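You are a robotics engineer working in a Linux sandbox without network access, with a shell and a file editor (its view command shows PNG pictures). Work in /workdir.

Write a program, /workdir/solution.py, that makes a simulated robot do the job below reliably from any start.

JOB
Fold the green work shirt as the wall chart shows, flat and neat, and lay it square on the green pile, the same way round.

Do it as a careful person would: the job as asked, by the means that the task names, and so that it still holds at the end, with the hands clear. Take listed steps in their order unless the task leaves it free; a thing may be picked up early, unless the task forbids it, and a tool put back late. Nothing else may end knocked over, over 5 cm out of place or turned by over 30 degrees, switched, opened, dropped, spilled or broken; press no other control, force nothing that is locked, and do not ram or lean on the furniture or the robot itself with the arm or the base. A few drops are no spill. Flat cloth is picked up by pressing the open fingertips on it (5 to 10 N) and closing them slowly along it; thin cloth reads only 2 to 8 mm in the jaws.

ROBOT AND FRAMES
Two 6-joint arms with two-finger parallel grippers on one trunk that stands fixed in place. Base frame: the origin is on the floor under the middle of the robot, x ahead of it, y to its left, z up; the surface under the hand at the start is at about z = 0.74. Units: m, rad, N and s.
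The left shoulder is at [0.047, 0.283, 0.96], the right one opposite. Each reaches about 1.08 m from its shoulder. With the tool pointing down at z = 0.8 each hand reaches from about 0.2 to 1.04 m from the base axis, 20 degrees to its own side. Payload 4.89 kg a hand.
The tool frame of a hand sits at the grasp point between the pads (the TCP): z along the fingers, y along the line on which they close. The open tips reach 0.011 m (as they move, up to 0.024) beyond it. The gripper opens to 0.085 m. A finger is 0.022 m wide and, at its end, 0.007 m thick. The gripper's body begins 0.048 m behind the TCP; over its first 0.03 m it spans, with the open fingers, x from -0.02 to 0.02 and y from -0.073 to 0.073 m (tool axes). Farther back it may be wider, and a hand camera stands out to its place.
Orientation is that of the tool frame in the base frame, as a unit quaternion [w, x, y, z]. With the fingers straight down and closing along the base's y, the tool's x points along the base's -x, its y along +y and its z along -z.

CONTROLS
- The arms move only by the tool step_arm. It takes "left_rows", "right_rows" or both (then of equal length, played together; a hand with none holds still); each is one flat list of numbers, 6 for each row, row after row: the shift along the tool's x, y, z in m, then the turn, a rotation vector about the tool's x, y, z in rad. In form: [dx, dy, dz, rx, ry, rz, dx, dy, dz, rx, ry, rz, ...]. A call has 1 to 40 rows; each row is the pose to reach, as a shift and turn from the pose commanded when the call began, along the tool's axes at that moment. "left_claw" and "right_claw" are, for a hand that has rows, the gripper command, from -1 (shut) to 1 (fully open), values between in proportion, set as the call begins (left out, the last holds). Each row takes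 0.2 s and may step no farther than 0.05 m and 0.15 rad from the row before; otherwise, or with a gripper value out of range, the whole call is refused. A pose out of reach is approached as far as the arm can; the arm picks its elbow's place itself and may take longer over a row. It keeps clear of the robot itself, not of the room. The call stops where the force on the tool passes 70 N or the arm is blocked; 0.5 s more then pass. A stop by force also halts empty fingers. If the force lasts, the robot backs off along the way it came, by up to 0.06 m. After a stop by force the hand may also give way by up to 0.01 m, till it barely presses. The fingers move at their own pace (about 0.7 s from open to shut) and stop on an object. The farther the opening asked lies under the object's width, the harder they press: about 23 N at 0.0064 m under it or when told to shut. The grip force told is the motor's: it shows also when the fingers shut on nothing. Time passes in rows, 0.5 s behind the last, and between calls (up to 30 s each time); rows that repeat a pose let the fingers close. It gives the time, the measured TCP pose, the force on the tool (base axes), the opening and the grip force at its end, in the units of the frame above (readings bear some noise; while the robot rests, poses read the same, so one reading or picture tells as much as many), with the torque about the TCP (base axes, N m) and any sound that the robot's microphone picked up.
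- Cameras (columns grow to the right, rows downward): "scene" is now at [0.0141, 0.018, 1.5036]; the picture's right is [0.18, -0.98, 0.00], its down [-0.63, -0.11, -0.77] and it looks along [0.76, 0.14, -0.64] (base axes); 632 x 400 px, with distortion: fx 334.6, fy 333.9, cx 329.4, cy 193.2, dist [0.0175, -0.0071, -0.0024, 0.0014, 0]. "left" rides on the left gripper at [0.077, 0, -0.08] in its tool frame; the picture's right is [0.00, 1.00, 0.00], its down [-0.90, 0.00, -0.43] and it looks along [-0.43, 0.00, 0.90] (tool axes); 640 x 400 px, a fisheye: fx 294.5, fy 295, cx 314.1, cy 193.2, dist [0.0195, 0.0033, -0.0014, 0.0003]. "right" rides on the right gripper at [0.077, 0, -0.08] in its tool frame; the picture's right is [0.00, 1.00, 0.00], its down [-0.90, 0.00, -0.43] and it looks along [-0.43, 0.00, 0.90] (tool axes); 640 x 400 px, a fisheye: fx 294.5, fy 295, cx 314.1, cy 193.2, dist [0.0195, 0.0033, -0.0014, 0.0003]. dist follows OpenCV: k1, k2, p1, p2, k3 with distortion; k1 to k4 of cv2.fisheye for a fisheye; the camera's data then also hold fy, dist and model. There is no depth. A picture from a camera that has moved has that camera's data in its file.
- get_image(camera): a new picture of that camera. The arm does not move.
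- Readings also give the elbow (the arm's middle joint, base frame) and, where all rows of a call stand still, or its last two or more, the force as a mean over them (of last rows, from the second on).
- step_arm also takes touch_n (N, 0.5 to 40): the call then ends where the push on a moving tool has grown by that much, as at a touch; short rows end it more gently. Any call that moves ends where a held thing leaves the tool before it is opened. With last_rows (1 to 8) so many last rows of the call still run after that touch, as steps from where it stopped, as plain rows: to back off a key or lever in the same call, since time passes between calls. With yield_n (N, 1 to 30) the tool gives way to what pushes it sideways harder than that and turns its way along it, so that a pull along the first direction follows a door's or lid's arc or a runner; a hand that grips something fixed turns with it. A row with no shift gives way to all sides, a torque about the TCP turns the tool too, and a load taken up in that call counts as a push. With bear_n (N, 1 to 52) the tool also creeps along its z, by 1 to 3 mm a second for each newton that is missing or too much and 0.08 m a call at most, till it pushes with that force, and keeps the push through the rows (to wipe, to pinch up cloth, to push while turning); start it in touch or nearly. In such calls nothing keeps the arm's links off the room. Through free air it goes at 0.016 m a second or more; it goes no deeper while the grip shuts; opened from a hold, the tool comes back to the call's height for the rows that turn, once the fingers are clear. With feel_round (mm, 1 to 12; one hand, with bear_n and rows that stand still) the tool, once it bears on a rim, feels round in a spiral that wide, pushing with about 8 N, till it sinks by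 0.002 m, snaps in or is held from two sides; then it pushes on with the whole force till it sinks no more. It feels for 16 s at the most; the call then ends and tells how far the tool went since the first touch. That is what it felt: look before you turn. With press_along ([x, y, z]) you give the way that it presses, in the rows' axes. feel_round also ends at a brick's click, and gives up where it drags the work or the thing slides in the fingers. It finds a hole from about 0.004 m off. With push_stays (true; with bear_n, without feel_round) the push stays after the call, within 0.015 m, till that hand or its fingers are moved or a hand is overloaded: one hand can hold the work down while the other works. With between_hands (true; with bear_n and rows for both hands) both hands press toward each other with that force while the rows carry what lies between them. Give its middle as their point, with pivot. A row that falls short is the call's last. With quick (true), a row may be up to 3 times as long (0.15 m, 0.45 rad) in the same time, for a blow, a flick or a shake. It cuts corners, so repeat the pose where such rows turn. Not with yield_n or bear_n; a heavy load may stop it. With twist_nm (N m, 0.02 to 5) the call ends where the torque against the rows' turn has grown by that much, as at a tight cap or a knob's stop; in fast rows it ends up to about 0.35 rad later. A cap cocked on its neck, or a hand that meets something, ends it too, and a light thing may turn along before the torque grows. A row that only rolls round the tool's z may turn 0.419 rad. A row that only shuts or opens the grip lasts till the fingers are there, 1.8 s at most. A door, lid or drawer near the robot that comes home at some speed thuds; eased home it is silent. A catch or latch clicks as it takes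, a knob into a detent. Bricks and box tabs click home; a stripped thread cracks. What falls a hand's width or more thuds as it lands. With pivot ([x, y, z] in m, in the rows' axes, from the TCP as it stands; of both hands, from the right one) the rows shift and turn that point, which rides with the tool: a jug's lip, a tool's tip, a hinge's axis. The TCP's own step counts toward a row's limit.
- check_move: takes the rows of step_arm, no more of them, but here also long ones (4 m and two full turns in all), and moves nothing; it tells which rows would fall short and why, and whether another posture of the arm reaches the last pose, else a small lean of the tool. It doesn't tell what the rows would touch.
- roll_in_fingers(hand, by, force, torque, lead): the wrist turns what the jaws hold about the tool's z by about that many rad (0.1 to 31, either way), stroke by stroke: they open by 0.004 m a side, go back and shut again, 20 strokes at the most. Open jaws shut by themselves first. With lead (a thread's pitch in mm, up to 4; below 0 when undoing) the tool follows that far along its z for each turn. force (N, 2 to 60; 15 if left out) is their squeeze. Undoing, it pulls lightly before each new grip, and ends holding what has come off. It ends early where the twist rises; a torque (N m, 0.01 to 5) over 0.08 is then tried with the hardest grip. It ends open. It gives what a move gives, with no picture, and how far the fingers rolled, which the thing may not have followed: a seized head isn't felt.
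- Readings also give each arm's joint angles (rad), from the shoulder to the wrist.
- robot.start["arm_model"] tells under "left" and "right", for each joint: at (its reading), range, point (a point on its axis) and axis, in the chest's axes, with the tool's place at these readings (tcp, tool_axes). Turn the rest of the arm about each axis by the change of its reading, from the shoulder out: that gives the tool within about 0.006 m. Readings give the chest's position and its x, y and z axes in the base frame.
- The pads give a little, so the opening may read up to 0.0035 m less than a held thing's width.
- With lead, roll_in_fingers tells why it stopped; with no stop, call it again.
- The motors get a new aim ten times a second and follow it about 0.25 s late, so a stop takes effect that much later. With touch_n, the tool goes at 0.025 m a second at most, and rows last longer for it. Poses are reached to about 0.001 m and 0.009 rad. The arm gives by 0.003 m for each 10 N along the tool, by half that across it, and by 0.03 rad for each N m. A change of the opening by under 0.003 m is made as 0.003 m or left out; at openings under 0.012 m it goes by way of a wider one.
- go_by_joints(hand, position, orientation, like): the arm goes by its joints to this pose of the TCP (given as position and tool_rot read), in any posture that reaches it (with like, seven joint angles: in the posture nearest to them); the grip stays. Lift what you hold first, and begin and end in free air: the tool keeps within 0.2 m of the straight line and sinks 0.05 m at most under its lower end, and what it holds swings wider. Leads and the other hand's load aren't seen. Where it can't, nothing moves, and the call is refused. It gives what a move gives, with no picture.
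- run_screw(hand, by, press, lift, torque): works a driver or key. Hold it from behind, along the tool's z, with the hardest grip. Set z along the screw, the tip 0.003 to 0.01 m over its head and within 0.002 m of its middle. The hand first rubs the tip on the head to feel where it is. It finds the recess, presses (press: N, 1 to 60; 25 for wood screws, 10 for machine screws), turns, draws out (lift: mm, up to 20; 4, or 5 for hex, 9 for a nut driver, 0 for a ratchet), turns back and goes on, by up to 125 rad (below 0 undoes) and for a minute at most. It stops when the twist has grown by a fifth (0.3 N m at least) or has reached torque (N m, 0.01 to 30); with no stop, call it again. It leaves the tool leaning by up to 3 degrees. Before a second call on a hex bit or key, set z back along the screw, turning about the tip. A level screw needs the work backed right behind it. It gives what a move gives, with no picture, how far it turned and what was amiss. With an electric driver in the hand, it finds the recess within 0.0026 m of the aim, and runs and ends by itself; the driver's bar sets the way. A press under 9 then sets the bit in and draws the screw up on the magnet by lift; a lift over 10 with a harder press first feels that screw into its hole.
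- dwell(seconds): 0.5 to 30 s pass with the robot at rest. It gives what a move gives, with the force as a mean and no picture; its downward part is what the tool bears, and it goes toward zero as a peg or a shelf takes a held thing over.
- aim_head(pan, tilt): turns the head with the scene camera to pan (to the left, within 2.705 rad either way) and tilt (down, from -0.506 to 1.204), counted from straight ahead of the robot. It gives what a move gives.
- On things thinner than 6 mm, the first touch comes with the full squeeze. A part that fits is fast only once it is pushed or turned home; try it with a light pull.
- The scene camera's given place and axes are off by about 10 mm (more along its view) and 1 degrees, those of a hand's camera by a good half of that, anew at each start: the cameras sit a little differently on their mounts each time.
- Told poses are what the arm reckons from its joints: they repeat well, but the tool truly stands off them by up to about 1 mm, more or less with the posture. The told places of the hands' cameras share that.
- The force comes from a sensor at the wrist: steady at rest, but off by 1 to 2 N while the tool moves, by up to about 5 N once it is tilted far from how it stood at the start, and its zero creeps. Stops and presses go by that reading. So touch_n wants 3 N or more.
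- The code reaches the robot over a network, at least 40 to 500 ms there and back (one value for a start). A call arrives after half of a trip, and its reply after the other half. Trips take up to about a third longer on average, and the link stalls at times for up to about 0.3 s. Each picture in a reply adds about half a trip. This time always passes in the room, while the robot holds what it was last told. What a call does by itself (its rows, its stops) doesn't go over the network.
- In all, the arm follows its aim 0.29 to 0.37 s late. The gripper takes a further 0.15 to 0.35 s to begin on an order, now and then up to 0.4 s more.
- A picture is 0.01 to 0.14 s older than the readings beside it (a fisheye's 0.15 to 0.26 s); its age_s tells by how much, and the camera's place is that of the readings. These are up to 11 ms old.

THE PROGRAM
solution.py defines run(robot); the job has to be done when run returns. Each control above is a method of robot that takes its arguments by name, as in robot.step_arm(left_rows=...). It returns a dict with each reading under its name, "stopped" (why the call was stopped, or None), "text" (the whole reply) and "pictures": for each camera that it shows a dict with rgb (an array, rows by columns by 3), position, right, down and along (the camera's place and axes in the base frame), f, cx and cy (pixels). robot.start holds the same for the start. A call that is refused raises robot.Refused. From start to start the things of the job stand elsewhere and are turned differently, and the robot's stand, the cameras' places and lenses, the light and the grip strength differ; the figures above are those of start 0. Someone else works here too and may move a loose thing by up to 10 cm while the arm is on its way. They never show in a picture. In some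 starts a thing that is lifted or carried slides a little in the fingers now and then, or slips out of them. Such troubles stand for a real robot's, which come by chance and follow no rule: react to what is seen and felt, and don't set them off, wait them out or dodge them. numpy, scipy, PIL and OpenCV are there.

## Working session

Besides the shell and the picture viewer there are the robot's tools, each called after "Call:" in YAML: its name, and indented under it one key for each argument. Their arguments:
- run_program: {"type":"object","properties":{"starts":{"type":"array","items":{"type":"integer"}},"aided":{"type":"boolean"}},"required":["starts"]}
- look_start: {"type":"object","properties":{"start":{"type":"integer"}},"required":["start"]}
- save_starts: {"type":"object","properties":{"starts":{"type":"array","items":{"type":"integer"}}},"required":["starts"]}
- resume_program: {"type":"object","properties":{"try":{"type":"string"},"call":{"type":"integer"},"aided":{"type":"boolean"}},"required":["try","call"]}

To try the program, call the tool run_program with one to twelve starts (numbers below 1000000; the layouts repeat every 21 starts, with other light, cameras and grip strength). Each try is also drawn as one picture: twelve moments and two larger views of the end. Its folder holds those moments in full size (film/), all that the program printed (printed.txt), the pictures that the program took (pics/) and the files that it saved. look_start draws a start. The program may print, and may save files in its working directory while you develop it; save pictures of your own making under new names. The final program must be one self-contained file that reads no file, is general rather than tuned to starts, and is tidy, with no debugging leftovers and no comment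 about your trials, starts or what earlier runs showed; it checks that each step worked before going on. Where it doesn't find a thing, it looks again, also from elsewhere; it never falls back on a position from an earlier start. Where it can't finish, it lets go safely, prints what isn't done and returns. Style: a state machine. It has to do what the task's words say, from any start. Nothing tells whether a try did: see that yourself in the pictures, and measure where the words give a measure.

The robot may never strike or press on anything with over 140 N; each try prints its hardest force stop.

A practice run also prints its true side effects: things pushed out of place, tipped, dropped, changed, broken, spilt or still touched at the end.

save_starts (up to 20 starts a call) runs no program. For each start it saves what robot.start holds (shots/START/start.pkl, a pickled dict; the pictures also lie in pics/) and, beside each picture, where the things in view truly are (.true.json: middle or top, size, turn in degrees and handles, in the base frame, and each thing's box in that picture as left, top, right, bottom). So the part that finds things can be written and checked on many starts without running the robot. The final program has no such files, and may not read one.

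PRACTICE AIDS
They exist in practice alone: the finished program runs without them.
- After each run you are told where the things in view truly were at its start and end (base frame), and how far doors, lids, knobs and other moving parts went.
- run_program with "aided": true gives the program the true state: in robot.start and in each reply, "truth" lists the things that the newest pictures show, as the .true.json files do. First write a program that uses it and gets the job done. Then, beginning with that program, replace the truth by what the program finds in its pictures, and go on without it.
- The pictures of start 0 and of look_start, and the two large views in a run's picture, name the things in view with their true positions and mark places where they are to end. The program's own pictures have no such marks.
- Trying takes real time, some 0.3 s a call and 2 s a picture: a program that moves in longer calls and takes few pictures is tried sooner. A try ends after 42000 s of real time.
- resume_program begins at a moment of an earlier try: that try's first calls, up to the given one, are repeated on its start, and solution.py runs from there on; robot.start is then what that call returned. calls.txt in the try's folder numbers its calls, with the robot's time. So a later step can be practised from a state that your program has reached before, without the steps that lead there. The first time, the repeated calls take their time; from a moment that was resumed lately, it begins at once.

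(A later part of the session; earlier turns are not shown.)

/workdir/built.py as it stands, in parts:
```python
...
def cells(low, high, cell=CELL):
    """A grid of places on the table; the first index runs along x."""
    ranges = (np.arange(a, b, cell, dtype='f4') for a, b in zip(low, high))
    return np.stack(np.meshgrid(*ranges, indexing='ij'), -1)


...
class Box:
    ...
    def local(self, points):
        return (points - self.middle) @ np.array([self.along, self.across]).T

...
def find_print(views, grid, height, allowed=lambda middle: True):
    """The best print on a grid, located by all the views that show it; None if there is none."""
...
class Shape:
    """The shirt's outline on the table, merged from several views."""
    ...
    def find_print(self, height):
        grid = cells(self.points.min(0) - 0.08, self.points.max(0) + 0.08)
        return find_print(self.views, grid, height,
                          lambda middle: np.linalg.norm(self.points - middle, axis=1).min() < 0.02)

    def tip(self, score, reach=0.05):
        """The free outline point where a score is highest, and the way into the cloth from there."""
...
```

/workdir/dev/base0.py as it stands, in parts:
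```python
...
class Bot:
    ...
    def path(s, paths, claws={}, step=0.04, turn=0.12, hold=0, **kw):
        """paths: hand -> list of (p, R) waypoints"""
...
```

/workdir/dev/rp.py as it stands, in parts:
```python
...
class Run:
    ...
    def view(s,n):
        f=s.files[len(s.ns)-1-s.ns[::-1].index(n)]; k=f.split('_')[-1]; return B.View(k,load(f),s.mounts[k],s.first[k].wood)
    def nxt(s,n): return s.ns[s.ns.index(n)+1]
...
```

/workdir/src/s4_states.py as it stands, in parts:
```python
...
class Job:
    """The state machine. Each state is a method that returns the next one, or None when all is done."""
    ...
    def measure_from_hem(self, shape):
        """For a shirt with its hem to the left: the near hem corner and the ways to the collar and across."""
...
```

View /workdir/pics/a.png

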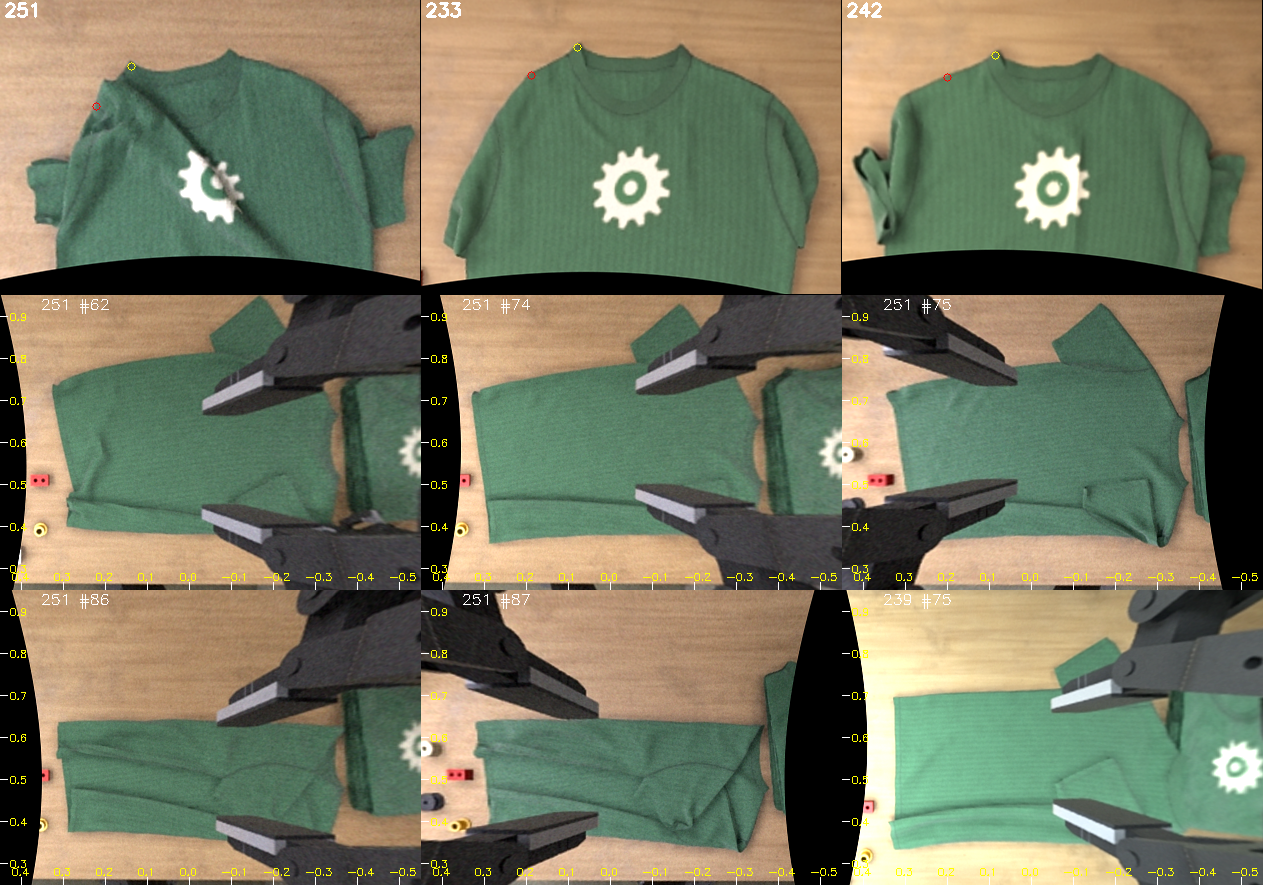

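```bash
cd /workdir/dev; cat > w25.py <<'E'
from rp import *
def one(run):
    R=Run(run); fs=[(m,f.split('_')[-1]) for m,f in zip(R.ns,R.files)]
    pairs=[m for (m,k),(m2,k2) in zip(fs,fs[1:]) if k=='left' and k2=='right' and m>55]
    out=run
    for m in pairs[:2]:
        try:
            v=[R.view(m),R.view(R.nxt(m))]; sh=B.Shape(v,R.room); o,up,ac=B.Job.measure_from_hem(None,sh)
            c=sh.tip(lambda p:p@(ac-up))[0]; s=sh.tip(lambda p:p@(ac+.25*up))[0]
            if (s-o)@ac>.4: out+=' #%d corner %.3f sleeve %.3f'%(m,(c-o)@ac,(s-o)@ac); break
        except B.Unlike as e: out+=' '+str(e)
    p=R.room.pile; n=[m for m,k in fs if k=='right'][-1]; g=B.find_print([R.view(n)],B.cells(p.middle-.3,p.middle+.3),p.gear.height+.02)
    return out+(' end print %s'%p.local(g.middle).round(3) if g else '')
if __name__=='__main__':
    from multiprocessing import Pool
    print('\n'.join(Pool(2).map(one,[os.path.basename(r) for r in sorted(glob.glob('../runs/02[345]_*'))])))
E
python w25.py
```

```text
023_start148 #70 corner 0.359 sleeve 0.496 end print [-0.038  0.017]
023_start149 #68 corner 0.361 sleeve 0.501 end print [-0.042  0.019]
023_start150 #71 corner 0.350 sleeve 0.487 end print [-0.037  0.012]
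023_start151 #68 corner 0.352 sleeve 0.473 end print [-0.025 -0.002]
023_start155 #68 corner 0.349 sleeve 0.499 end print [-0.038  0.009]
023_start156 #70 corner 0.350 sleeve 0.488 end print [-0.034  0.032]
023_start157 #68 corner 0.331 sleeve 0.493 end print [-0.024  0.009]
023_start159 #68 corner 0.355 sleeve 0.489 end print [-0.041  0.013]
023_start160 #66 corner 0.380 sleeve 0.513 end print [-0.056 -0.022]
023_start162 #70 corner 0.359 sleeve 0.499 end print [-0.047  0.014]
023_start165 #68 corner 0.345 sleeve 0.508 end print [-0.029  0.003]
023_start167 #69 corner 0.342 sleeve 0.497 end print [-0.046  0.011]
024_start210 #68 corner 0.352 sleeve 0.497 end print [-0.034  0.017]
024_start211 #72 corner 0.353 sleeve 0.468 end print [-0.035  0.017]
024_start215 #66 corner 0.350 sleeve 0.508 end print [-0.022  0.003]
024_start216 #126 corner 0.365 sleeve 0.523 end print [-0.039  0.018]
024_start217 #66 corner 0.372 sleeve 0.445 end print [-0.027 -0.001]
024_start219 #66 corner 0.341 sleeve 0.492 end print [-0.036  0.029]
024_start221 #72 corner 0.341 sleeve 0.496 end print [-0.028  0.009]
024_start223 #69 corner 0.365 sleeve 0.490 end print [-0.029  0.   ]
024_start224 #67 corner 0.371 sleeve 0.467 end print [-0.03   0.001]
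024_start226 #67 corner 0.334 sleeve 0.520 end print [-0.04  -0.003]
024_start227 #70 corner 0.353 sleeve 0.500 end print [-0.038 -0.003]
024_start229 #68 corner 0.395 sleeve 0.459 end print [-0.038  0.046]
025_start233 #75 corner 0.342 sleeve 0.496 end print [-0.04   0.022]
025_start234 #79 corner 0.354 sleeve 0.489 end print [-0.037  0.012]
025_start235 #75 corner 0.352 sleeve 0.503 end print [-0.009  0.002]
025_start236 #75 corner 0.353 sleeve 0.495 end print [-0.024 -0.003]
025_start237 #75 corner 0.351 sleeve 0.492 end print [-0.031  0.008]
025_start239 #75 corner 0.350 sleeve 0.495 end print [-0.048  0.007]
025_start241 #76 corner 0.345 sleeve 0.494 end print [-0.032  0.001]
025_start242 #80 corner 0.346 sleeve 0.490 end print [-0.027  0.011]
025_start243 #76 corner 0.350 sleeve 0.474 end print [-0.033  0.017]
025_start246 #73 corner 0.344 sleeve 0.505 end print [-0.052  0.004]
025_start249 #76 corner 0.364 sleeve 0.474 end print [-0.028  0.011]
025_start251 #74 corner 0.350 sleeve 0.546 end print [-0.036 -0.037]
```

```bash
cd /workdir; ls; cat build.sh; wc -l src/*.py solution.py; cat src/s4_states.py
```

```text
build.sh
built.py
dev
pics
runs
shots
sim
solution.py
src
start0
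#!/bin/bash
# build.sh [debug [run state key=value...]|final]
cd /workdir; cat src/s1_geom.py src/s2_vision.py src/s3_motion.py src/s4_states.py > /workdir/built.py
if [ "$1" = debug ]; then shift; python dev/mkdebug.py "$@"; elif [ "$1" = final ]; then cp built.py solution.py; fi
     0 src/extra.py
   169 src/s1_geom.py
   377 src/s2_vision.py
   303 src/s3_motion.py
   700 src/s4_states.py
   213 src/s9_debug.py
     2 src/variants.py
  1549 solution.py
  3313 total


# ---------------------------------------------------------------- ways of the hands

QUARTER = np.pi / 2
CORNER_INSET, EDGE_INSET, SIDE_INSET = 0.021, 0.018, 0.028
LAY_SPEED = 0.25
NEAREST_X, LEFTMOST_HEM = 0.3, 0.35

# Where a hand looks from, as (shift, height); the later ones are for a second look.
VIEWPOINTS = (((0.0, 0.0), 0.42), ((-0.05, 0.04), 0.48), ((0.06, -0.03), 0.45))

# The sides: how much more the first is folded in at the hem than at the shoulder, the width aimed at, and the
# length that the second fold's bend takes up at each hand.
FIRST_RISE, STRIP_WIDTH, SIDE_LOSS = 0.052, 0.265, {LEFT: 0.005, RIGHT: 0.035}

# The hem: how high it is lifted, how far that draws the shirt along, how far it is carried over, and by how much
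# the hands part to keep it taut.
HEM_LIFT, HEM_DRAWS, HEM_TRAVEL, HEM_SPREAD = 0.27, 0.11, 0.52, 0.023

# Laying the packet on the pile: how far in from the shoulders it is pinched, so that the hem is well in the jaws,
# where its fold lands along the pile, and the hands' way as (distance from there, height, lean), the first two as
# shares of the length that hangs from the hands.
BITE, FOLD_LANDS = 0.093, -0.178
TURN_PATH = ((-0.27, 1.2, 0.0), (-0.01, 1.03, 0.0), (0.33, 0.81, 0.1), (0.645, 0.55, 0.3), (0.87, 0.3, 0.55),
             (1.0, 0.14, 0.7))

# Drawing the collar out: the slack between print and neck that it takes up, and its longest stroke.
COLLAR_SLACK, LONGEST_DRAW = 0.016, 0.036

# Where each side of the shirt is patted flat, as (along, aside) from the pile's middle.
PATS = ((-0.03, 0.11), (-0.095, 0.118), (-0.12, 0.09), (0.035, 0.09), (0.09, 0.1))


def vantage(hand, target, yaw=0.0, height=0.42):
    """An aim from which the hand's camera has a place in the middle of its clear field."""
    base, front = arm_base(hand)[:2], heading(yaw)
    place = base + unit(target - base) * np.clip(span(hand, target), 0.4, 0.76)
    ahead, aside = np.arctan(vec((target - place) @ front + 0.077, (target - place) @ left_of(front)) / (height + 0.1))
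    return Aim(above(place, height), yaw, (ahead - 0.21) * front + aside / 2 * left_of(front))


class Hold:
    """Both hands on one edge of the cloth, the left one higher by rise. Its angle points from right to left."""

    def __init__(self, room, width, left_twist, right_twist, rise=0.0):
        self.room, self.width, self.twist = room, width, {LEFT: left_twist, RIGHT: right_twist}
        self.rise = {LEFT: rise, RIGHT: 0.0}

    def at(self, middle, height, angle=QUARTER, lean=(0.0, 0.0)):
        half = np.sqrt(self.width ** 2 - self.rise[LEFT] ** 2) / 2 * heading(angle)
        places = {hand: middle + SIDE[hand] * half for hand in HANDS}
        return {hand: Aim(above(place, max(height + self.rise[hand], self.room.ground(place) + 0.022)),
                          angle + self.twist[hand], lean) for hand, place in places.items()}

    def lay(self, end, way, length, angle=QUARTER, floor=0.0, lean=0.0, drag=0.04, height=0.022):
        """Stops that lay a hanging sheet out along a way, trailing its lower edge by drag before it stays."""
        flat = length + 0.022 - height
        return [self.at(end - (flat + drag) * way, floor + length + 0.03, angle),
                self.at(end - (flat - 0.05) * way, floor + length - 0.03, angle),
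                self.at(end - 0.4 * flat * way, floor + height + 0.44 * flat, angle),
                self.at(end - 0.05 * way, floor + height + 0.04, angle, -0.7 * lean * way),
                self.at(end, floor + height, angle, -lean * way)]


def fold_arc(room, grip, way, travel, top, end_height, lean):
    """Aims that carry a pinched edge over a fold, a given distance along a way."""
    aims = []
    for share in np.linspace(0, 1, 7)[1:]:
        place = grip.position[:2] + way * travel / 2 * (1 - np.cos(np.pi * share))
        height = max(room.ground(place) + end_height, top * travel * np.sin(np.pi * share))
        aims.append(Aim(above(place, height), grip.yaw, -lean * way * share ** 1.5))
    return aims


# ---------------------------------------------------------------- the job

MOST_FAILURES, MOST_SLIDES, MOST_TIME = 6, 16, 85


class Job:
    """The state machine. Each state is a method that returns the next one, or None when all is done."""

    def __init__(self, robot):
        self.robot, self.room, self.eyes = robot, Room(), Eyes(robot)
        self.arms = Arms(robot, self.room)
        self.shirt_at, self.packet, self.fold_to_shoulders = None, None, None
        self.pile_home, self.pile_top = None, None
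        self.keeper, self.slides, self.failures = LEFT, 0, 0
        self.done, self.after_return, self.has_looked, self.viewpoint = False, None, False, 0

    def run(self, state):
        while state:
            self.has_looked = False
            try:
                state, self.viewpoint = state(), 0
            except (Trouble, Unlike, self.robot.Refused) as problem:
                print(f'{state.__name__}: {problem}')
                if isinstance(problem, Unlike) and self.has_looked and self.viewpoint + 1 < len(VIEWPOINTS):
                    self.viewpoint += 1
                else:
                    self.failures, self.viewpoint = self.failures + 1, 0
                    state = self.recovery(state, problem)
        print('Done: the shirt lies folded on the pile.' if self.done else 'Not done: folding the shirt onto the pile.')
        if self.pile_is_away():
            print('Not done: putting the pile back in its place.')

    # -- helpers

    def spot(self, point, inward, inset, height=0.003, near=0.0):
        """A pinch at an inset from a tip or an edge, closing across the way into the cloth; deeper after a miss."""
        return Aim(above(point + (inset + 0.005 * self.arms.misses) * inward, height),
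                   near + wrap(angle_of(inward) - near), level=True)

    def hanging(self, top, kind):
        """The depths under a point at which the head's camera sees a kind of surface, one for each small patch."""
        view, window = self.eyes.view('scene'), cells((-0.12, 0.1), (0.12, top[2] - TABLE), 0.005)
        points = (top + np.dstack([0 * window[..., 0], window * [1, -1]])).astype('f4')
        return window[opened(cv2.remap(view.kinds, *view.pixels(points), cv2.INTER_NEAREST) == kind, 1), 1]

    def look(self, targets, inward=0.0):
        """Views of a place by each of these hands, turned inward by an angle; they first let go of what they hold."""
        self.has_looked, (shift, height) = True, VIEWPOINTS[self.viewpoint]
        stop = {hand: vantage(hand, target + shift, -SIDE[hand] * inward, height) for hand, target in targets.items()}
        if any(hand in self.arms.shut or self.arms.height(hand) < 0.15 for hand in stop):
            self.arms.let_go(list(stop), [stop])
        else:
            self.arms.half_turns.update(dict.fromkeys(stop, 0.0))
            self.arms.move([stop], rest=2, opening=PINCH_OPENING)
        return [self.eyes.view(hand) for hand in stop]

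    def inspect(self):
        """The shirt's shape where it was last known to lie, seen by both hands."""
        views = self.look({hand: self.shirt_at + [0.0, 0.17 * SIDE[hand]] for hand in HANDS}, QUARTER)
        shape = Shape(views, self.room)
        self.shirt_at = shape.middle
        return shape

    def middle_of_strip(self):
        room = self.room
        return vec(max(room.front + 0.3, 0.55), np.clip(-0.06, room.right() + 0.17, room.left - 0.3))

    def hem_hold(self, width=0.42):
        return Hold(self.room, width, -0.75 * np.pi, -0.25 * np.pi)

    # -- states

    def survey(self):
        """Calibrate the hand cameras and find the table, the pile and the shirt."""
        room, views = self.room, [self.eyes.first[hand] for hand in HANDS]
        for aside in (0.0, -0.08, 0.08):
            for stop in ({LEFT: Aim((0.46, 0.24 + aside, 1.16), 0.0, (-0.22, 0.0)),
                          RIGHT: Aim((0.52, -0.3 + aside, 1.18), 0.0, (-0.05, -0.1))},
                         {LEFT: Aim((0.6, 0.2 + aside, 1.12), -1.5),
                          RIGHT: Aim((0.6, -0.26 + aside, 1.12), 1.5, (0.0, -0.15))}):
                self.arms.move([stop], rest=3)
                views += [self.eyes.view(hand) for hand in HANDS]
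            if calibrate(views, self.eyes.mounts) and find_room(views, room):
                room.pile = find_pile(views, cells((room.front, room.wall), (room.back, 0.3)))
            if room.pile:
                break
        else:
            raise Unlike('the pile is not in sight')
        find_clutter(views, room)
        self.shirt_at = Shape(views, room).middle
        self.robot.aim_head(pan=angle_of(self.middle_of_strip()), tilt=0.62)
        return self.take_heap

    def doubled_hold(self):
        """The hold in which the shirt hangs doubled, and the stop at which it is stretched."""
        hold = Hold(self.room, 0.5, -1.1 * np.pi, 0.0)
        return hold, hold.at(vec(max(self.room.front + 0.18, 0.46), self.middle_of_strip()[1] + 0.03), 0.54)

    def take_heap(self):
        """The right hand takes the chest by its print, and the left hand the hem corner farthest from it."""
        shape = self.inspect()
        gear = shape.find_print(0.025)
        expect(gear is not None, 'the print does not show')
        tip, inward = shape.tip(lambda points: np.linalg.norm(points - gear.middle, axis=1), 0.03)
        away = unit(gear.middle - tip)
        rim = shape.tip(lambda points: points @ away)[0] - gear.middle
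        chest = gear.middle + (rim / 2 if norm(rim) < 0.08 else 0.0)
        hang = self.doubled_hold()[1]
        corner = self.spot(tip - 0.008 * left_of(inward), heading(angle_of(inward) - 0.1), 0.015, 0.004, near=-1.0)
        self.arms.pinch({LEFT: corner, RIGHT: self.spot(chest, -away, 0.0, 0.012, near=2.0)},
                        [hang, {**hang, LEFT: self.hem_hold().at(self.middle_of_strip(), 0.7)[LEFT]}], 0.036)
        return self.lay_half_folded

    def lay_doubled(self, least):
        """Stretch the shirt between the hands and lay it down, what hangs lowest nearest to the robot."""
        arms, room, (hold, hang) = self.arms, self.room, self.doubled_hold()
        low = min(arms.height(hand) for hand in HANDS)
        arms.move([{hand: arms.here(hand).shifted(0, 0, max(low + 0.15 - arms.height(hand), 0)) for hand in HANDS},
                   hang], 0.4, rest=2)
        hold.width = arms.stretch(0.82) - 0.005
        expect(hold.width > least, 'the hands do not hold the right places')
        y, height = (min(room.left - 0.09, 0.25), 0.022) if hold.width < 0.635 else (room.left + 0.03, 0.18)
        x = min(max(room.front + 0.08, 0.36) + 0.49 - height, farthest_x(LEFT, y, 1.0))
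        arms.move(hold.lay(vec(x, y - hold.width / 2), vec(1.0, 0.0), 0.43, height=height), LAY_SPEED)

    def lay_half_folded(self):
        """Stretched from a hem corner to the chest or the collar, the shirt hangs with its other hem corner lowest."""
        self.lay_doubled(0.52)
        return self.take_second_corner

    def take_second_corner(self):
        arms, held = self.arms, self.arms.place(LEFT)
        shape = Shape(self.look({RIGHT: held + [arms.height(LEFT) - 0.32, -0.25]}), self.room)
        tip, inward = shape.tip(lambda points: points @ heading(0.9 * np.pi))
        expect(0.35 < norm(tip - held) + arms.height(LEFT) < 0.56, 'the second hem corner has not come out')
        arms.pinch({RIGHT: self.spot(tip, inward, CORNER_INSET)}, [self.hem_hold().at(self.middle_of_strip(), 0.7)])
        return self.hang_by_hem

    def hang_by_hem(self):
        """Hung by both hem corners the shirt falls open; it is then laid chest up, hem toward the robot."""
        arms, hold, middle = self.arms, self.hem_hold(), self.middle_of_strip()
        line = arms.place(LEFT) - arms.place(RIGHT)
        between = (arms.place(LEFT) + arms.place(RIGHT)) / 2
        hold.width = min(hold.width, norm(line))
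        lifted = hold.at((between + middle) / 2, 0.45, QUARTER + wrap(angle_of(line) - QUARTER) / 2)
        hold.width = 0.41
        arms.move([{hand: arms.here(hand).shifted(0, 0, 0.15) for hand in HANDS}, lifted, hold.at(middle, 0.76)],
                  0.4, rest=2)
        hold.width = arms.stretch(0.53)
        expect(0.4 < hold.width < 0.497, 'the hands do not hold the two hem corners')
        hold.width -= 0.005
        pale = self.hanging((arms.position[LEFT] + arms.position[RIGHT]) / 2, PALE)
        if (abs(pale - PRINT_AT - 0.02) < 0.1).sum() > 64:
            return self.swap_hands
        stops = hold.lay(vec(NEAREST_X, middle[1]), vec(-1.0, 0.0), COLLAR_AT, drag=0.06, height=0.14)
        arms.move(stops[:1], 0.35)
        arms.move(stops[1:], LAY_SPEED)
        return self.take_shoulder

    def side_hold(self, width=0.58):
        """The hold by a hem corner and its shoulder, and where the hands' middle ends laying the shirt."""
        end = vec(max(self.room.front + 0.08, 0.39), min(self.room.left - 0.04, LEFTMOST_HEM) - width / 2)
        return Hold(self.room, width, -np.pi, 0.0, FIRST_RISE), end

    def take_shoulder(self):
        """The right hand moves from its corner to where the first side fold meets the shoulder."""
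        arms, hem = self.arms, self.arms.place(LEFT)
        shape = Shape(self.look({RIGHT: hem + [0.46, -0.2]}), self.room)
        gear = shape.find_print(CLOTH_HEIGHT)
        expect(gear is not None, 'the chest does not show')
        up = heading(0.0 if gear.spin is None else gear.angle_near(0.0))
        left = left_of(up)
        collar = shape.tip(lambda points: points @ (up + 0.15 * left) - ((points - gear.middle) @ left < 0.0))[0]
        rim = shape.outline[shape.free & ((shape.outline - collar) @ left > 0.02)]
        rim = rim[abs(np.linalg.norm(rim - collar, axis=1) - COLLAR_TO_FOLD) < 0.003]
        expect(len(rim) and norm(collar - gear.middle - (COLLAR_AT - PRINT_AT) * up - 0.07 * left) < 0.06,
               'the shoulder does not lie open')
        grip = self.spot(rim[np.argmax(rim @ up)], -up, EDGE_INSET, near=np.pi)
        hold, end = self.side_hold()
        stops = hold.lay(end, vec(-1.0, 0.0), 0.5)
        arms.pinch({RIGHT: grip}, [stops[0], stops[-1]])
        return self.lay_face_down

    def lay_face_down(self):
        """Hung by hem corner and shoulder, the shirt is laid chest down, and that side is folded in."""
        arms, (hold, end) = self.arms, self.side_hold()
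        line = arms.place(LEFT) - arms.place(RIGHT)
< truncated lines 287-441 >
...turn min(pile_edge + 0.05 - corners.min(), self.room.left - 0.035 - corners.max())

    def folded_edge(self, inset):
        """Pinches across the packet's folded edge, at an inset from its sides, and the hold that they make."""
        packet = self.packet
        grips = {hand: self.spot(packet.at(-packet.length / 2, -SIDE[hand] * (packet.width / 2 - inset)), packet.along,
                                 0.012, 0.01, near=-QUARTER).turned(SIDE[hand] * QUARTER) for hand in HANDS}
        return grips, Hold(self.room, packet.width - 2 * inset, -np.pi, -2 * np.pi)

    def make_room(self):
        """The packet is drawn to the left by its folded edge."""
        packet, (grips, hold) = self.packet, self.folded_edge(0.04)
        start, lack = packet.at(0.012 - packet.length / 2, 0.0), self.lack_of_room()
        stops = [hold.at(start, 0.03, packet.angle + 3 * QUARTER),
                 hold.at(start + [0.0, lack - 0.015], 0.024, np.pi, (0.0, -0.5))]
        self.arms.pinch(grips, stops[1:])
        self.arms.move(stops, 0.2)
        self.arms.plan_stroke((vec(0.0, 0.04, 0.008), 1.0))
        self.shirt_at = packet.middle + [0.0, lack]
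        return self.measure_packet

    def slide_pile(self, shift, lean):
        """The right hand's open fingers push the pile square to one side, as far as the shift goes that way."""
        arms, pile, home = self.arms, self.room.pile, self.pile_home
        expect(self.slides < MOST_SLIDES, 'the pile does not go where it is pushed')
        self.slides += 1
        way, size = max(((sign * way, size) for way, size in ((home.along, home.length), (home.across, home.width))
                         for sign in (-1, 1)), key=lambda side: side[0] @ shift)
        touch, travel = pile.middle - (size / 2 + FINGER_WIDTH / 2) * way, float(way @ shift)
        low = 0.011 - TIP_TRAVEL - lean * FINGER_WIDTH / 2

        def at(distance, height=low):
            return {RIGHT: Aim(above(touch + distance * way, height), angle_of(way), lean * way, level=True)}
        arms.move([self.aside(LEFT)])
        _, short, arms.half_turns = arms.choose_half_turns([at(-0.02), at(travel)])
        expect(short < 0.02, 'the side of the pile is out of reach')
        arms.move([at(0.0, 0.16), at(-0.02, 0.07), at(-0.02)], 0.35, opening=FULL_OPENING)
        self.room.pile = pile.following(Print(pile.gear.middle + travel * way, pile.gear.height, pile.gear.spin))
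        arms.move([at(distance) for distance in np.linspace(0, travel, 2 + int(travel / 0.06))], 0.1)
        arms.move([at(travel - 0.02, 0.004), at(travel - 0.03, 0.16)], 0.25, opening=FULL_OPENING)

    def fetch_pile(self):
        self.pile_home = self.pile_home or self.room.pile
        self.slide_pile(self.shift_into_reach(), 0.0)
        return self.measure_packet

    def turn_over(self):
        """Lifted by shoulders and hem together, the packet is laid on the pile chest up, its fold first."""
        arms, pile, packet = self.arms, self.room.pile, self.packet
        hanging = self.fold_to_shoulders - BITE
        start, half = packet.at(hanging + FULL_OPENING / 2 - packet.length / 2, 0.0), packet.width / 2 - SIDE_INSET
        grips = {hand: Aim(above(start - SIDE[hand] * half * packet.across, 0.005), packet.angle + QUARTER,
                           -0.08 * packet.along, level=True) for hand in HANDS}
        hold, angle = Hold(self.room, 2 * half + 0.005, -np.pi, -np.pi), packet.angle + 3 * QUARTER
        self.pile_top = pile.gear.height
        down = [hold.at(pile.at(FOLD_LANDS + ahead * hanging, 0.0), self.pile_top + height * hanging,
                        pile.angle + QUARTER, -lean * pile.along) for ahead, height, lean in TURN_PATH]
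        over = start - 0.26 * packet.along
        lift = [hold.at(start - 0.03 * packet.along, 0.12, angle), hold.at(over, 0.39, angle),
                hold.at((over + pile.at(-0.18, 0.0)) / 2, 0.4, (angle + pile.angle + QUARTER) / 2), down[0]]
        arms.pinch(grips, [lift[1], down[0], down[-1]], FULL_OPENING, thinnest=0.004)
        arms.move(lift, 0.3, rest=2)
        arms.move(down[1:], 0.2)
        arms.plan_stroke((np.r_[(BITE + 0.006) * pile.along, -0.012], 0.0))
        return self.draw_collar

    def print_on_pile(self):
        """The print of the shirt that lies on the pile, and the views of it."""
        pile, views = self.room.pile, self.look_at_pile()
        gear = find_print(views, cells(pile.middle - 0.3, pile.middle + 0.3), self.pile_top + 0.02)
        expect(gear and gear.spin is not None, 'the chest does not lie flat on top')
        return gear, views

    def draw_collar(self):
        """Set on the neck, the fingertips slide it over the pile's collar, which gives the shirt its full length."""
        arms, pile, (gear, _) = self.arms, self.room.pile, self.print_on_pile()
        along = heading(gear.angle_near(pile.angle))
        neck = gear.middle + PRINT_TO_NECK * along
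        goal = pile.gear.middle + (PRINT_TO_NECK + COLLAR_SLACK) * pile.along
        shift = np.clip(pile.local(goal) - pile.local(neck), [0.0, -0.02], [LONGEST_DRAW, 0.02])
        if shift[0] > 0.008:
            spot = Aim(above(neck - EDGE_INSET * along, self.pile_top + 0.008), pile.angle, level=True)
            arms.set_down({RIGHT: spot}, opening=0.07)
            arms.press([RIGHT], 5.0, 6, pile.at(*shift) - pile.middle)
            arms.lift(RIGHT, 0.12)
        return self.check

    def look_at_pile(self):
        middle = self.room.pile.middle
        return self.look({LEFT: middle + [-0.05, 0.3], RIGHT: middle})

    def square_print(self):
        """The shirt's print. It must lie flat and in its place on top of the pile, and no cloth may hang out."""
        pile, (gear, views) = self.room.pile, self.print_on_pile()
        grid = cells(pile.middle - 0.3, pile.middle + 0.3)
        on_table = (grid[..., 0] > self.room.front + 0.025) & (grid[..., 1] > self.room.wall + 0.025)
        plans = plans_around(Box(pile.middle, pile.angle, pile.length, pile.width, gear), views, grid, 0.03)
        out = opened((plans == GREEN).any(0) & ~(plans == BARE).any(0), 2) & on_table
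        off = pile.local(gear.middle) - [PRINT_OFF_MIDDLE, 0.0]
        expect(abs(off).max() < 0.04 and out.sum() * CELL ** 2 < 0.0015, 'the shirt does not lie square on the pile')
        return gear

    def check(self):
        """From here on the shirt is the top of the pile."""
        self.room.pile.gear = self.square_print()
        self.done, self.after_return = True, self.smooth_chest
        return self.return_pile

    def pile_is_away(self):
        return self.pile_home is not None and norm(self.pile_home.middle - self.room.pile.middle) > 0.018

    def return_pile(self):
        """If the pile has been slid, it goes back to its place."""
        if not self.pile_is_away():
            return self.after_return
        self.slide_pile(self.pile_home.middle - self.room.pile.middle, 0.25)
        self.find_pile_again(self.look_at_pile())
        return self.return_pile

    def smooth_chest(self):
        """The shirt is springy where its sides lie doubled, so it is patted flat there."""
        pile = self.room.pile
        self.arms.move([self.aside(LEFT)])
        self.arms.pat(RIGHT, [Aim(above(pile.at(along, side * aside), self.pile_top + 0.013), pile.angle + QUARTER,
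                                  level=True) for side in (1, -1) for along, aside in PATS])
        return self.look_over

    def look_over(self):
        self.done = False
        self.square_print()
        self.done = True

    # -- when something goes wrong

    def recovery(self, state, problem):
        """The state to go on with after a problem."""
        arms, held = self.arms, [hand for hand in HANDS if self.arms.holds(hand)]
        arms.strokes.clear()
        if state == self.survey or self.failures > MOST_FAILURES + 2:
            return None
        if self.failures > MOST_FAILURES or state == self.clear_up:
            return self.give_up
        if state in (self.make_room, self.fetch_pile, self.turn_over):
            state = self.measure_packet
        if state == self.draw_collar:
            state = self.check
        if state == self.smooth_chest:
            return self.look_over
        if isinstance(problem, Missed) and arms.misses <= 2:
            return state
        if not isinstance(problem, Unlike) and not arms.shut and state in (
                self.fold_second_side, self.fold_hem_up, self.measure_packet, self.check, self.return_pile,
                self.look_over):
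            return state
        arms.misses = 0
        if state in (self.return_pile, self.look_over):
            return None
        if arms.state['time'] > MOST_TIME:
            return self.give_up
        if state == self.check or self.pile_is_away():
            self.after_return = self.take_packet if state == self.check else self.take_any
            return self.clear_up
        if not held or state in (self.take_heap, self.take_any, self.take_second_corner):
            self.shirt_at = self.middle_of_strip()
            return self.take_any
        if RIGHT in held and state in (self.hang_by_hem, self.swap_hands, self.fold_hem_up):
            return self.hand_over
        if state != self.lay_diagonal or self.keeper not in held:
            self.keeper = held[0]
        return self.take_tail

    def aside(self, hand):
        """A stop that takes a hand out of the other's way."""
        return {hand: Aim(above((0.5, self.middle_of_strip()[1] + 0.42 * SIDE[hand]), 0.42), -SIDE[hand] * QUARTER)}

    def hang_from(self, hand):
        """The other hand lets go, and the shirt is hung from this one alone."""
        arms = self.arms
        arms.let_go([OTHER[hand]], [self.aside(OTHER[hand])])
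        lifted = arms.here(hand).shifted(0, 0, max(0.3 - arms.height(hand), 0))
        arms.move([{hand: lifted}, self.hung(hand)], 0.4, rest=2)

    def hung(self, hand):
        return {hand: Aim(above(self.middle_of_strip() + [0.0, 0.04 * SIDE[hand]], 0.82), -SIDE[hand] * QUARTER)}

    def put_down(self, hand):
        """Lay the shirt down in the free strip, the held point at its near left."""
        self.hang_from(hand)
        middle = self.shirt_at = self.middle_of_strip()
        way = (((0.15, -0.02), 0.75), ((0.1, 0.0), 0.3), ((-0.18, 0.1), 0.03))
        self.arms.move([{hand: Aim(above(middle + shift, height), -SIDE[hand] * QUARTER)} for shift, height in way],
                       LAY_SPEED)

    def hand_over(self):
        """The right hand lays its hem corner down for the left hand to take."""
        self.put_down(RIGHT)
        return self.take_any

    def take_any(self):
        """Begin afresh: the left hand takes the shirt by the tip that points its way."""
        shape, nearest = self.inspect(), max(self.room.front + 0.015, 0.25)
        tip, inward = shape.tip(lambda points: points @ heading(0.87 * np.pi) - (points[:, 0] < nearest), 0.03)
        self.arms.move([self.aside(RIGHT)])
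        self.arms.pinch({LEFT: self.spot(tip, inward, CORNER_INSET, 0.005, near=-1.0)},
                        [self.hung(LEFT), {LEFT: self.hem_hold().at(self.middle_of_strip(), 0.7)[LEFT]}])
        self.keeper = LEFT
        return self.take_tail

    def take_packet(self):
        """Begin afresh with a badly folded shirt that lies on or next to the pile."""
        pile = self.room.pile
        chest = self.spot(pile.at(0.04, 0.03), vec(0.0, 1.0), 0.0, pile.gear.height + 0.012)
        self.arms.move([self.aside(LEFT)])
        self.arms.pinch({RIGHT: chest}, [self.hung(RIGHT)])
        self.keeper = RIGHT
        return self.take_tail

    def take_tail(self):
        """What hangs lowest from one hand is a hem corner or a sleeve: it is trailed out on the table."""
        arms, hand = self.arms, self.keeper
        expect(arms.state['time'] < MOST_TIME, 'the shirt does not come open')
        self.hang_from(hand)
        length = self.hanging(arms.position[hand], GREEN).max(initial=0.4)
        start = vec(max(self.room.front + 0.04, 0.36), self.middle_of_strip()[1] - 0.04 * SIDE[hand])
        end = start + [0.34, 0.17 * SIDE[hand]]
        arms.move([{hand: Aim(above(start, min(length + 0.03, 0.8)), -SIDE[hand] * QUARTER)}], 0.35)
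        arms.move([{hand: Aim(above(end, length - 0.27), -SIDE[hand] * QUARTER)}], LAY_SPEED)
        return self.pinch_tail

    def pinch_tail(self):
        """The free hand takes the tail. After two rounds the hands hold a hem corner and the opposite sleeve."""
        arms, hand, kept = self.arms, OTHER[self.keeper], self.arms.place(self.keeper)
        way = unit(vec(-2.0, SIDE[hand]))
        tip, inward = Shape(self.look({hand: kept + 0.33 * way}), self.room).tip(lambda points: points @ way)
        long = arms.height(self.keeper) > 0.39
        arms.pinch({hand: self.spot(tip, inward, CORNER_INSET, 0.004, near=-SIDE[hand])},
                   [self.doubled_hold()[1] if long else self.hung(hand)])
        self.keeper = hand
        return self.lay_diagonal if long else self.take_tail

    def lay_diagonal(self):
        self.lay_doubled(0.68)
        return self.take_collar

    def take_collar(self):
        """With the diagonal laid down, the tip on the near right is the collar, if the left hand has the hem."""
        arms = self.arms
        shape = Shape(self.look({RIGHT: arms.place(LEFT) + [-0.22, -0.5]}), self.room)
        tip, inward = shape.tip(lambda points: points @ heading(-0.886 * np.pi))
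        arms.pinch({RIGHT: self.spot(tip, inward, CORNER_INSET, 0.004, near=1.0)}, [self.doubled_hold()[1]])
        return self.lay_half_folded

    def swap_hands(self):
        """The chest faces the robot: the hem is laid down lengthwise, so that the hands can change corners."""
        hold, middle = self.hem_hold(), self.middle_of_strip()
        self.shirt_at = middle = vec(max(self.room.front + 0.29, 0.56), middle[1])
        self.arms.move([hold.at(middle + [0.0, -0.05], 0.7, 0.0)], 0.3)
        self.arms.move([hold.at(middle + [0.0, -0.07], 0.24, 0.0), hold.at(middle + [0.0, 0.15], 0.03, 0.0)], LAY_SPEED)
        return self.take_hem

    def take_hem(self):
        shape = self.inspect()
        self.arms.pinch({hand: self.spot(*shape.tip(lambda points: points @ vec(-0.6 * SIDE[hand], 1.0)), CORNER_INSET,
                                         near=-1.0 if hand == LEFT else 4.0) for hand in HANDS},
                        [self.hem_hold().at(self.middle_of_strip(), 0.7)])
        return self.hang_by_hem

    def clear_up(self):
        """Set down what is held and take the hands away."""
        for hand in HANDS:
            if self.arms.holds(hand) and self.arms.height(hand) > 0.1:
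                self.put_down(hand)
                break
        self.arms.let_go(HANDS)
        return self.return_pile

    def give_up(self):
        self.after_return = None
        return self.clear_up


def run(robot):
    job = Job(robot)
    job.run(job.survey)
```

```bash
cd /workdir; sed -n 280,445p src/s4_states.py
```

```text
        arms.move(stops[1:], LAY_SPEED)
        self.shirt_at = end + [0.2, -0.02]
        return self.smooth_first_side

    def measure_from_hem(self, shape):
        """For a shirt with its hem to the left: the near hem corner and the ways to the collar and across."""
        corner = shape.tip(lambda points: points @ vec(-1.0, 1.0))[0]
        point, up = shape.edge(corner, vec(0.0, -1.0), vec(-1.0, 0.0), 0.05, 0.5)
        across = left_of(up)
        hem = shape.profile(point, across, -up, 0.03, 0.25)
        expect(len(hem) >= 6, 'the hem is not in sight')
        return point - up * np.median(hem[:, 1]), up, across

    def smooth_first_side(self):
        """The left hand moves from the corner to the fold. Lifted by the fold, side and sleeve fall smooth."""
        arms, shoulder = self.arms, self.arms.place(RIGHT)
        shape = Shape(self.look({LEFT: self.shirt_at + [-0.05, 0.2]}, QUARTER), self.room)
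        origin, up, across = self.measure_from_hem(shape)
        expect(0.275 < (shape.tip(lambda points: points @ (across - up))[0] - origin) @ across < 0.41,
               'the first side is not folded in')
        grip = self.spot(origin + 0.016 * up, across, 0.015, 0.0045).turned(-QUARTER)
        hem = grip.position[:2]
        end = vec(min(hem[0], shoulder[0]) - 0.02, (hem[1] + shoulder[1]) / 2)
        stops = Hold(self.room, norm(hem - shoulder), -np.pi, 0.0).lay(end, vec(-1.0, 0.0), 0.24, lean=0.5, drag=0.025)
        arms.pinch({LEFT: grip}, [stops[0], stops[-1]])
        arms.move([{hand: arms.here(hand).shifted(0.03, 0, 0.05) for hand in HANDS}, *stops], LAY_SPEED)
        arms.plan_stroke((vec(-0.05, 0.0, 0.0), 1.0))
        return self.fold_second_side

    def fold_second_side(self):
        """The far hem corner and the far sleeve are carried over toward the robot."""
        shape = self.inspect()
        origin, up, across = self.measure_from_hem(shape)
        corner = shape.tip(lambda points: points @ (across - up))[0]
        sleeve = shape.tip(lambda points: points @ (across + 0.25 * up))
        gear = shape.find_print(CLOTH_HEIGHT)
        expect(0.305 < (corner - origin) @ across < 0.41 and 0.41 < (sleeve[0] - origin) @ across < 0.56
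               and (gear is None or gear.spin is None), 'the shirt does not lie face down with one side in')
        grips = {LEFT: self.spot(corner + 0.014 * up, -across, 0.02, near=-np.pi).turned(QUARTER),
                 RIGHT: self.spot(*sleeve, 0.024, near=np.pi).turned(-QUARTER)}
        flaps = {hand: (grip.position[:2] - origin) @ across - STRIP_WIDTH for hand, grip in grips.items()}
        stops = as_stops({hand: fold_arc(self.room, grip, -across, 2 * flaps[hand] - SIDE_LOSS[hand], 0.38, 0.024, 0.6)
                          for hand, grip in grips.items()})
        self.arms.pinch(grips, stops[2::3])
        self.arms.move(stops, LAY_SPEED)
        self.arms.plan_stroke((np.r_[-0.05 * across, 0.0], 1.0))
        self.shirt_at = origin + up * COLLAR_AT / 2 + across * STRIP_WIDTH / 2
        return self.fold_hem_up

    def hem_path(self, grips, up, drag):
        """Stops that carry the hem over. Lifting it first draws the whole shirt a given distance toward its hem."""
        paths = {}
        for hand, grip in grips.items():
            apart = (grip.position - grips[OTHER[hand]].position)[:2]
            taut = grip.shifted(*(unit(apart) * HEM_SPREAD / 2), 0)
            drawn = taut.shifted(*(-drag * up), 0)
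            paths[hand] = [taut.shifted(0, 0, 0.015), Aim(drawn.position + [*(HEM_DRAWS * up), HEM_LIFT], grip.yaw),
                           *fold_arc(self.room, drawn, up, HEM_TRAVEL - apart @ up, 0.46, 0.032, 0.75)[2:]]
        return as_stops(paths)

    def fold_hem_up(self):
        """Both hem corners are carried over to the shoulders, as far from the pile as the arms allow."""
        arms, shape = self.arms, self.inspect()
        origin, up, across = self.measure_from_hem(shape)
        widths = shape.profile(origin, up, across, 0.03, 0.45)[:, 1]
        expect(len(widths) >= 20 and np.percentile(abs(widths - STRIP_WIDTH), 90) < 0.035,
               'the sides are not folded to width')
        up = unit(up + shape.edge(origin, up, across, 0.03, 0.5)[1])
        across = left_of(up)
        corners = [self.spot(shape.tip(lambda points: points @ (sign * across - up))[0] - sign * SIDE_INSET * across,
                             up, 0.0225, 0.005).turned(QUARTER) for sign in (-1, 1)]
        hem = origin + across * STRIP_WIDTH / 2
        self.packet = Box(hem + up * (COLLAR_AT - FOLDED_LENGTH / 2), angle_of(up), FOLDED_LENGTH, STRIP_WIDTH)
        wanted = max(self.lack_of_room(), 1.15 * (span(LEFT, hem + HEM_TRAVEL * up) - 0.98), HEM_DRAWS)
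        plans = []
        for grips in (dict(zip(HANDS, corners)), dict(zip(HANDS, corners[::-1]))):
            for drag in np.arange(wanted, 0.06, -0.025):
                stops = self.hem_path(grips, up, drag)
                plans.append((arms.choose_half_turns([grips, stops[1], stops[-1]])[0] - 4 * drag, grips, stops, drag))
        _, grips, stops, drag = min(plans, key=lambda plan: plan[0])
        arms.pinch(grips, [stops[1], stops[-1]], 0.055)
        arms.move(stops, LAY_SPEED)
        arms.plan_stroke((np.r_[0.045 * up, -0.011], 0.3), (np.r_[0.07 * up, -0.003], 0.0),
                         (np.r_[0.1 * up, 0.008], 0.0))
        self.shirt_at = self.packet.at(-drag, 0.0)
        return self.measure_packet

    def find_pile_again(self, views):
        """The pile may have been moved; keep the newer sight of it if it is a clear one."""
        pile = self.room.pile
        gear = find_print(views, cells(pile.middle - 0.22, pile.middle + 0.22), pile.gear.height)
        if gear and gear.spin is not None:
            self.room.pile = pile.following(gear)

    def measure_packet(self):
        """Find the packet by its folded edge and its sides, and see whether both hands can lay it on the pile."""
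        room = self.room
        views = self.look({LEFT: self.shirt_at + [0.0, 0.12],
                           RIGHT: (self.shirt_at + [0.0, -0.25] + room.pile.middle) / 2}, QUARTER)
        self.find_pile_again(views)
        shape = Shape(views, room)
        corner = shape.tip(lambda points: points @ vec(-1.0, 1.0))[0]
        point, across = shape.edge(corner, vec(1.0, 0.0), vec(0.0, 1.0), 0.03, 0.24)
        up = -left_of(across)
        waist, width = shape.section(point, up, 0.02, 0.14)
        expect(abs(width - FOLDED_WIDTH) < 0.035, 'the packet is not of the right width')
        self.shirt_at = waist + up * (FOLDED_LENGTH / 2 - 0.08)
        self.packet = Box(self.shirt_at, angle_of(up), FOLDED_LENGTH, width)
        if self.lack_of_room() > 0.025:
            return self.make_room
        if norm(self.shift_into_reach()) > 0.025:
            return self.fetch_pile
        chest, chest_width = shape.section(point, up, 0.23, 0.305)
        up, width = unit(chest - waist), min(width, chest_width)
        packet = self.packet = Box(waist + up * (FOLDED_LENGTH / 2 - 0.08), angle_of(up), FOLDED_LENGTH, width)
        rims = [shape.profile(packet.at(-FOLDED_LENGTH / 2, sign * (width / 2 - SIDE_INSET)), packet.across, up,
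                              -0.01, 0.011)[:, 1] for sign in (-1, 1)]
        expect(all(len(rim) and 0.31 < np.median(rim) < 0.38 for rim in rims), 'the shoulders do not lie flat')
        self.fold_to_shoulders = np.mean([np.median(rim) for rim in rims])
        return self.turn_over

    def shift_into_reach(self):
        """How far the pile must be slid, sideways and then toward the robot, for the left hand to reach over it."""
        room, pile = self.room, self.room.pile
        place, steps = pile.at(pile.length / 2, pile.width / 2 - 0.03), np.arange(0.0, 0.5, 0.005)
        shift = vec(0.0, 0.0)
        for way, most in ((pile.across, room.left - 0.43 - room.right()),
                          (-pile.along, pile.middle[0] - pile.length / 2 - max(room.front - 0.09, 0.345))):
            if span(LEFT, place + shift) > 1.02:
                needed = next((step for step in steps if span(LEFT, place + shift + step * way) < 0.98), most)
                shift += max(min(needed, most), 0.0) * way
        return shift

    def lack_of_room(self):
        """How far the packet must go to the left to lie clear of the pile, once that is within reach."""
        pile_edge = self.room.right() + self.shift_into_reach()[1]
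        corners = self.packet.corners()[:, 1]
        return min(pile_edge + 0.05 - corners.min(), self.room.left - 0.035 - corners.max())

    def folded_edge(self, inset):
        """Pinches across the packet's folded edge, at an inset from its sides, and the hold that they make."""
        packet = self.packet
        grips = {hand: self.spot(packet.at(-packet.length / 2, -SIDE[hand] * (packet.width / 2 - inset)), packet.along,
                                 0.012, 0.01, near=-QUARTER).turned(SIDE[hand] * QUARTER) for hand in HANDS}
        return grips, Hold(self.room, packet.width - 2 * inset, -np.pi, -2 * np.pi)

    def make_room(self):
        """The packet is drawn to the left by its folded edge."""
        packet, (grips, hold) = self.packet, self.folded_edge(0.04)
        start, lack = packet.at(0.012 - packet.length / 2, 0.0), self.lack_of_room()
        stops = [hold.at(start, 0.03, packet.angle + 3 * QUARTER),
                 hold.at(start + [0.0, lack - 0.015], 0.024, np.pi, (0.0, -0.5))]
        self.arms.pinch(grips, stops[1:])
        self.arms.move(stops, 0.2)
        self.arms.plan_stroke((vec(0.0, 0.04, 0.008), 1.0))
        self.shirt_at = packet.middle + [0.0, lack]
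        return self.measure_packet

    def slide_pile(self, shift, lean):
        """The right hand's open fingers push the pile square to one side, as far as the shift goes that way."""
        arms, pile, home = self.arms, self.room.pile, self.pile_home
        expect(self.slides < MOST_SLIDES, 'the pile does not go where it is pushed')
        self.slides += 1
        way, size = max(((sign * way, size) for way, size in ((home.along, home.length), (home.across, home.width))
                         for sign in (-1, 1)), key=lambda side: side[0] @ shift)
        touch, travel = pile.middle - (size / 2 + FINGER_WIDTH / 2) * way, float(way @ shift)
```

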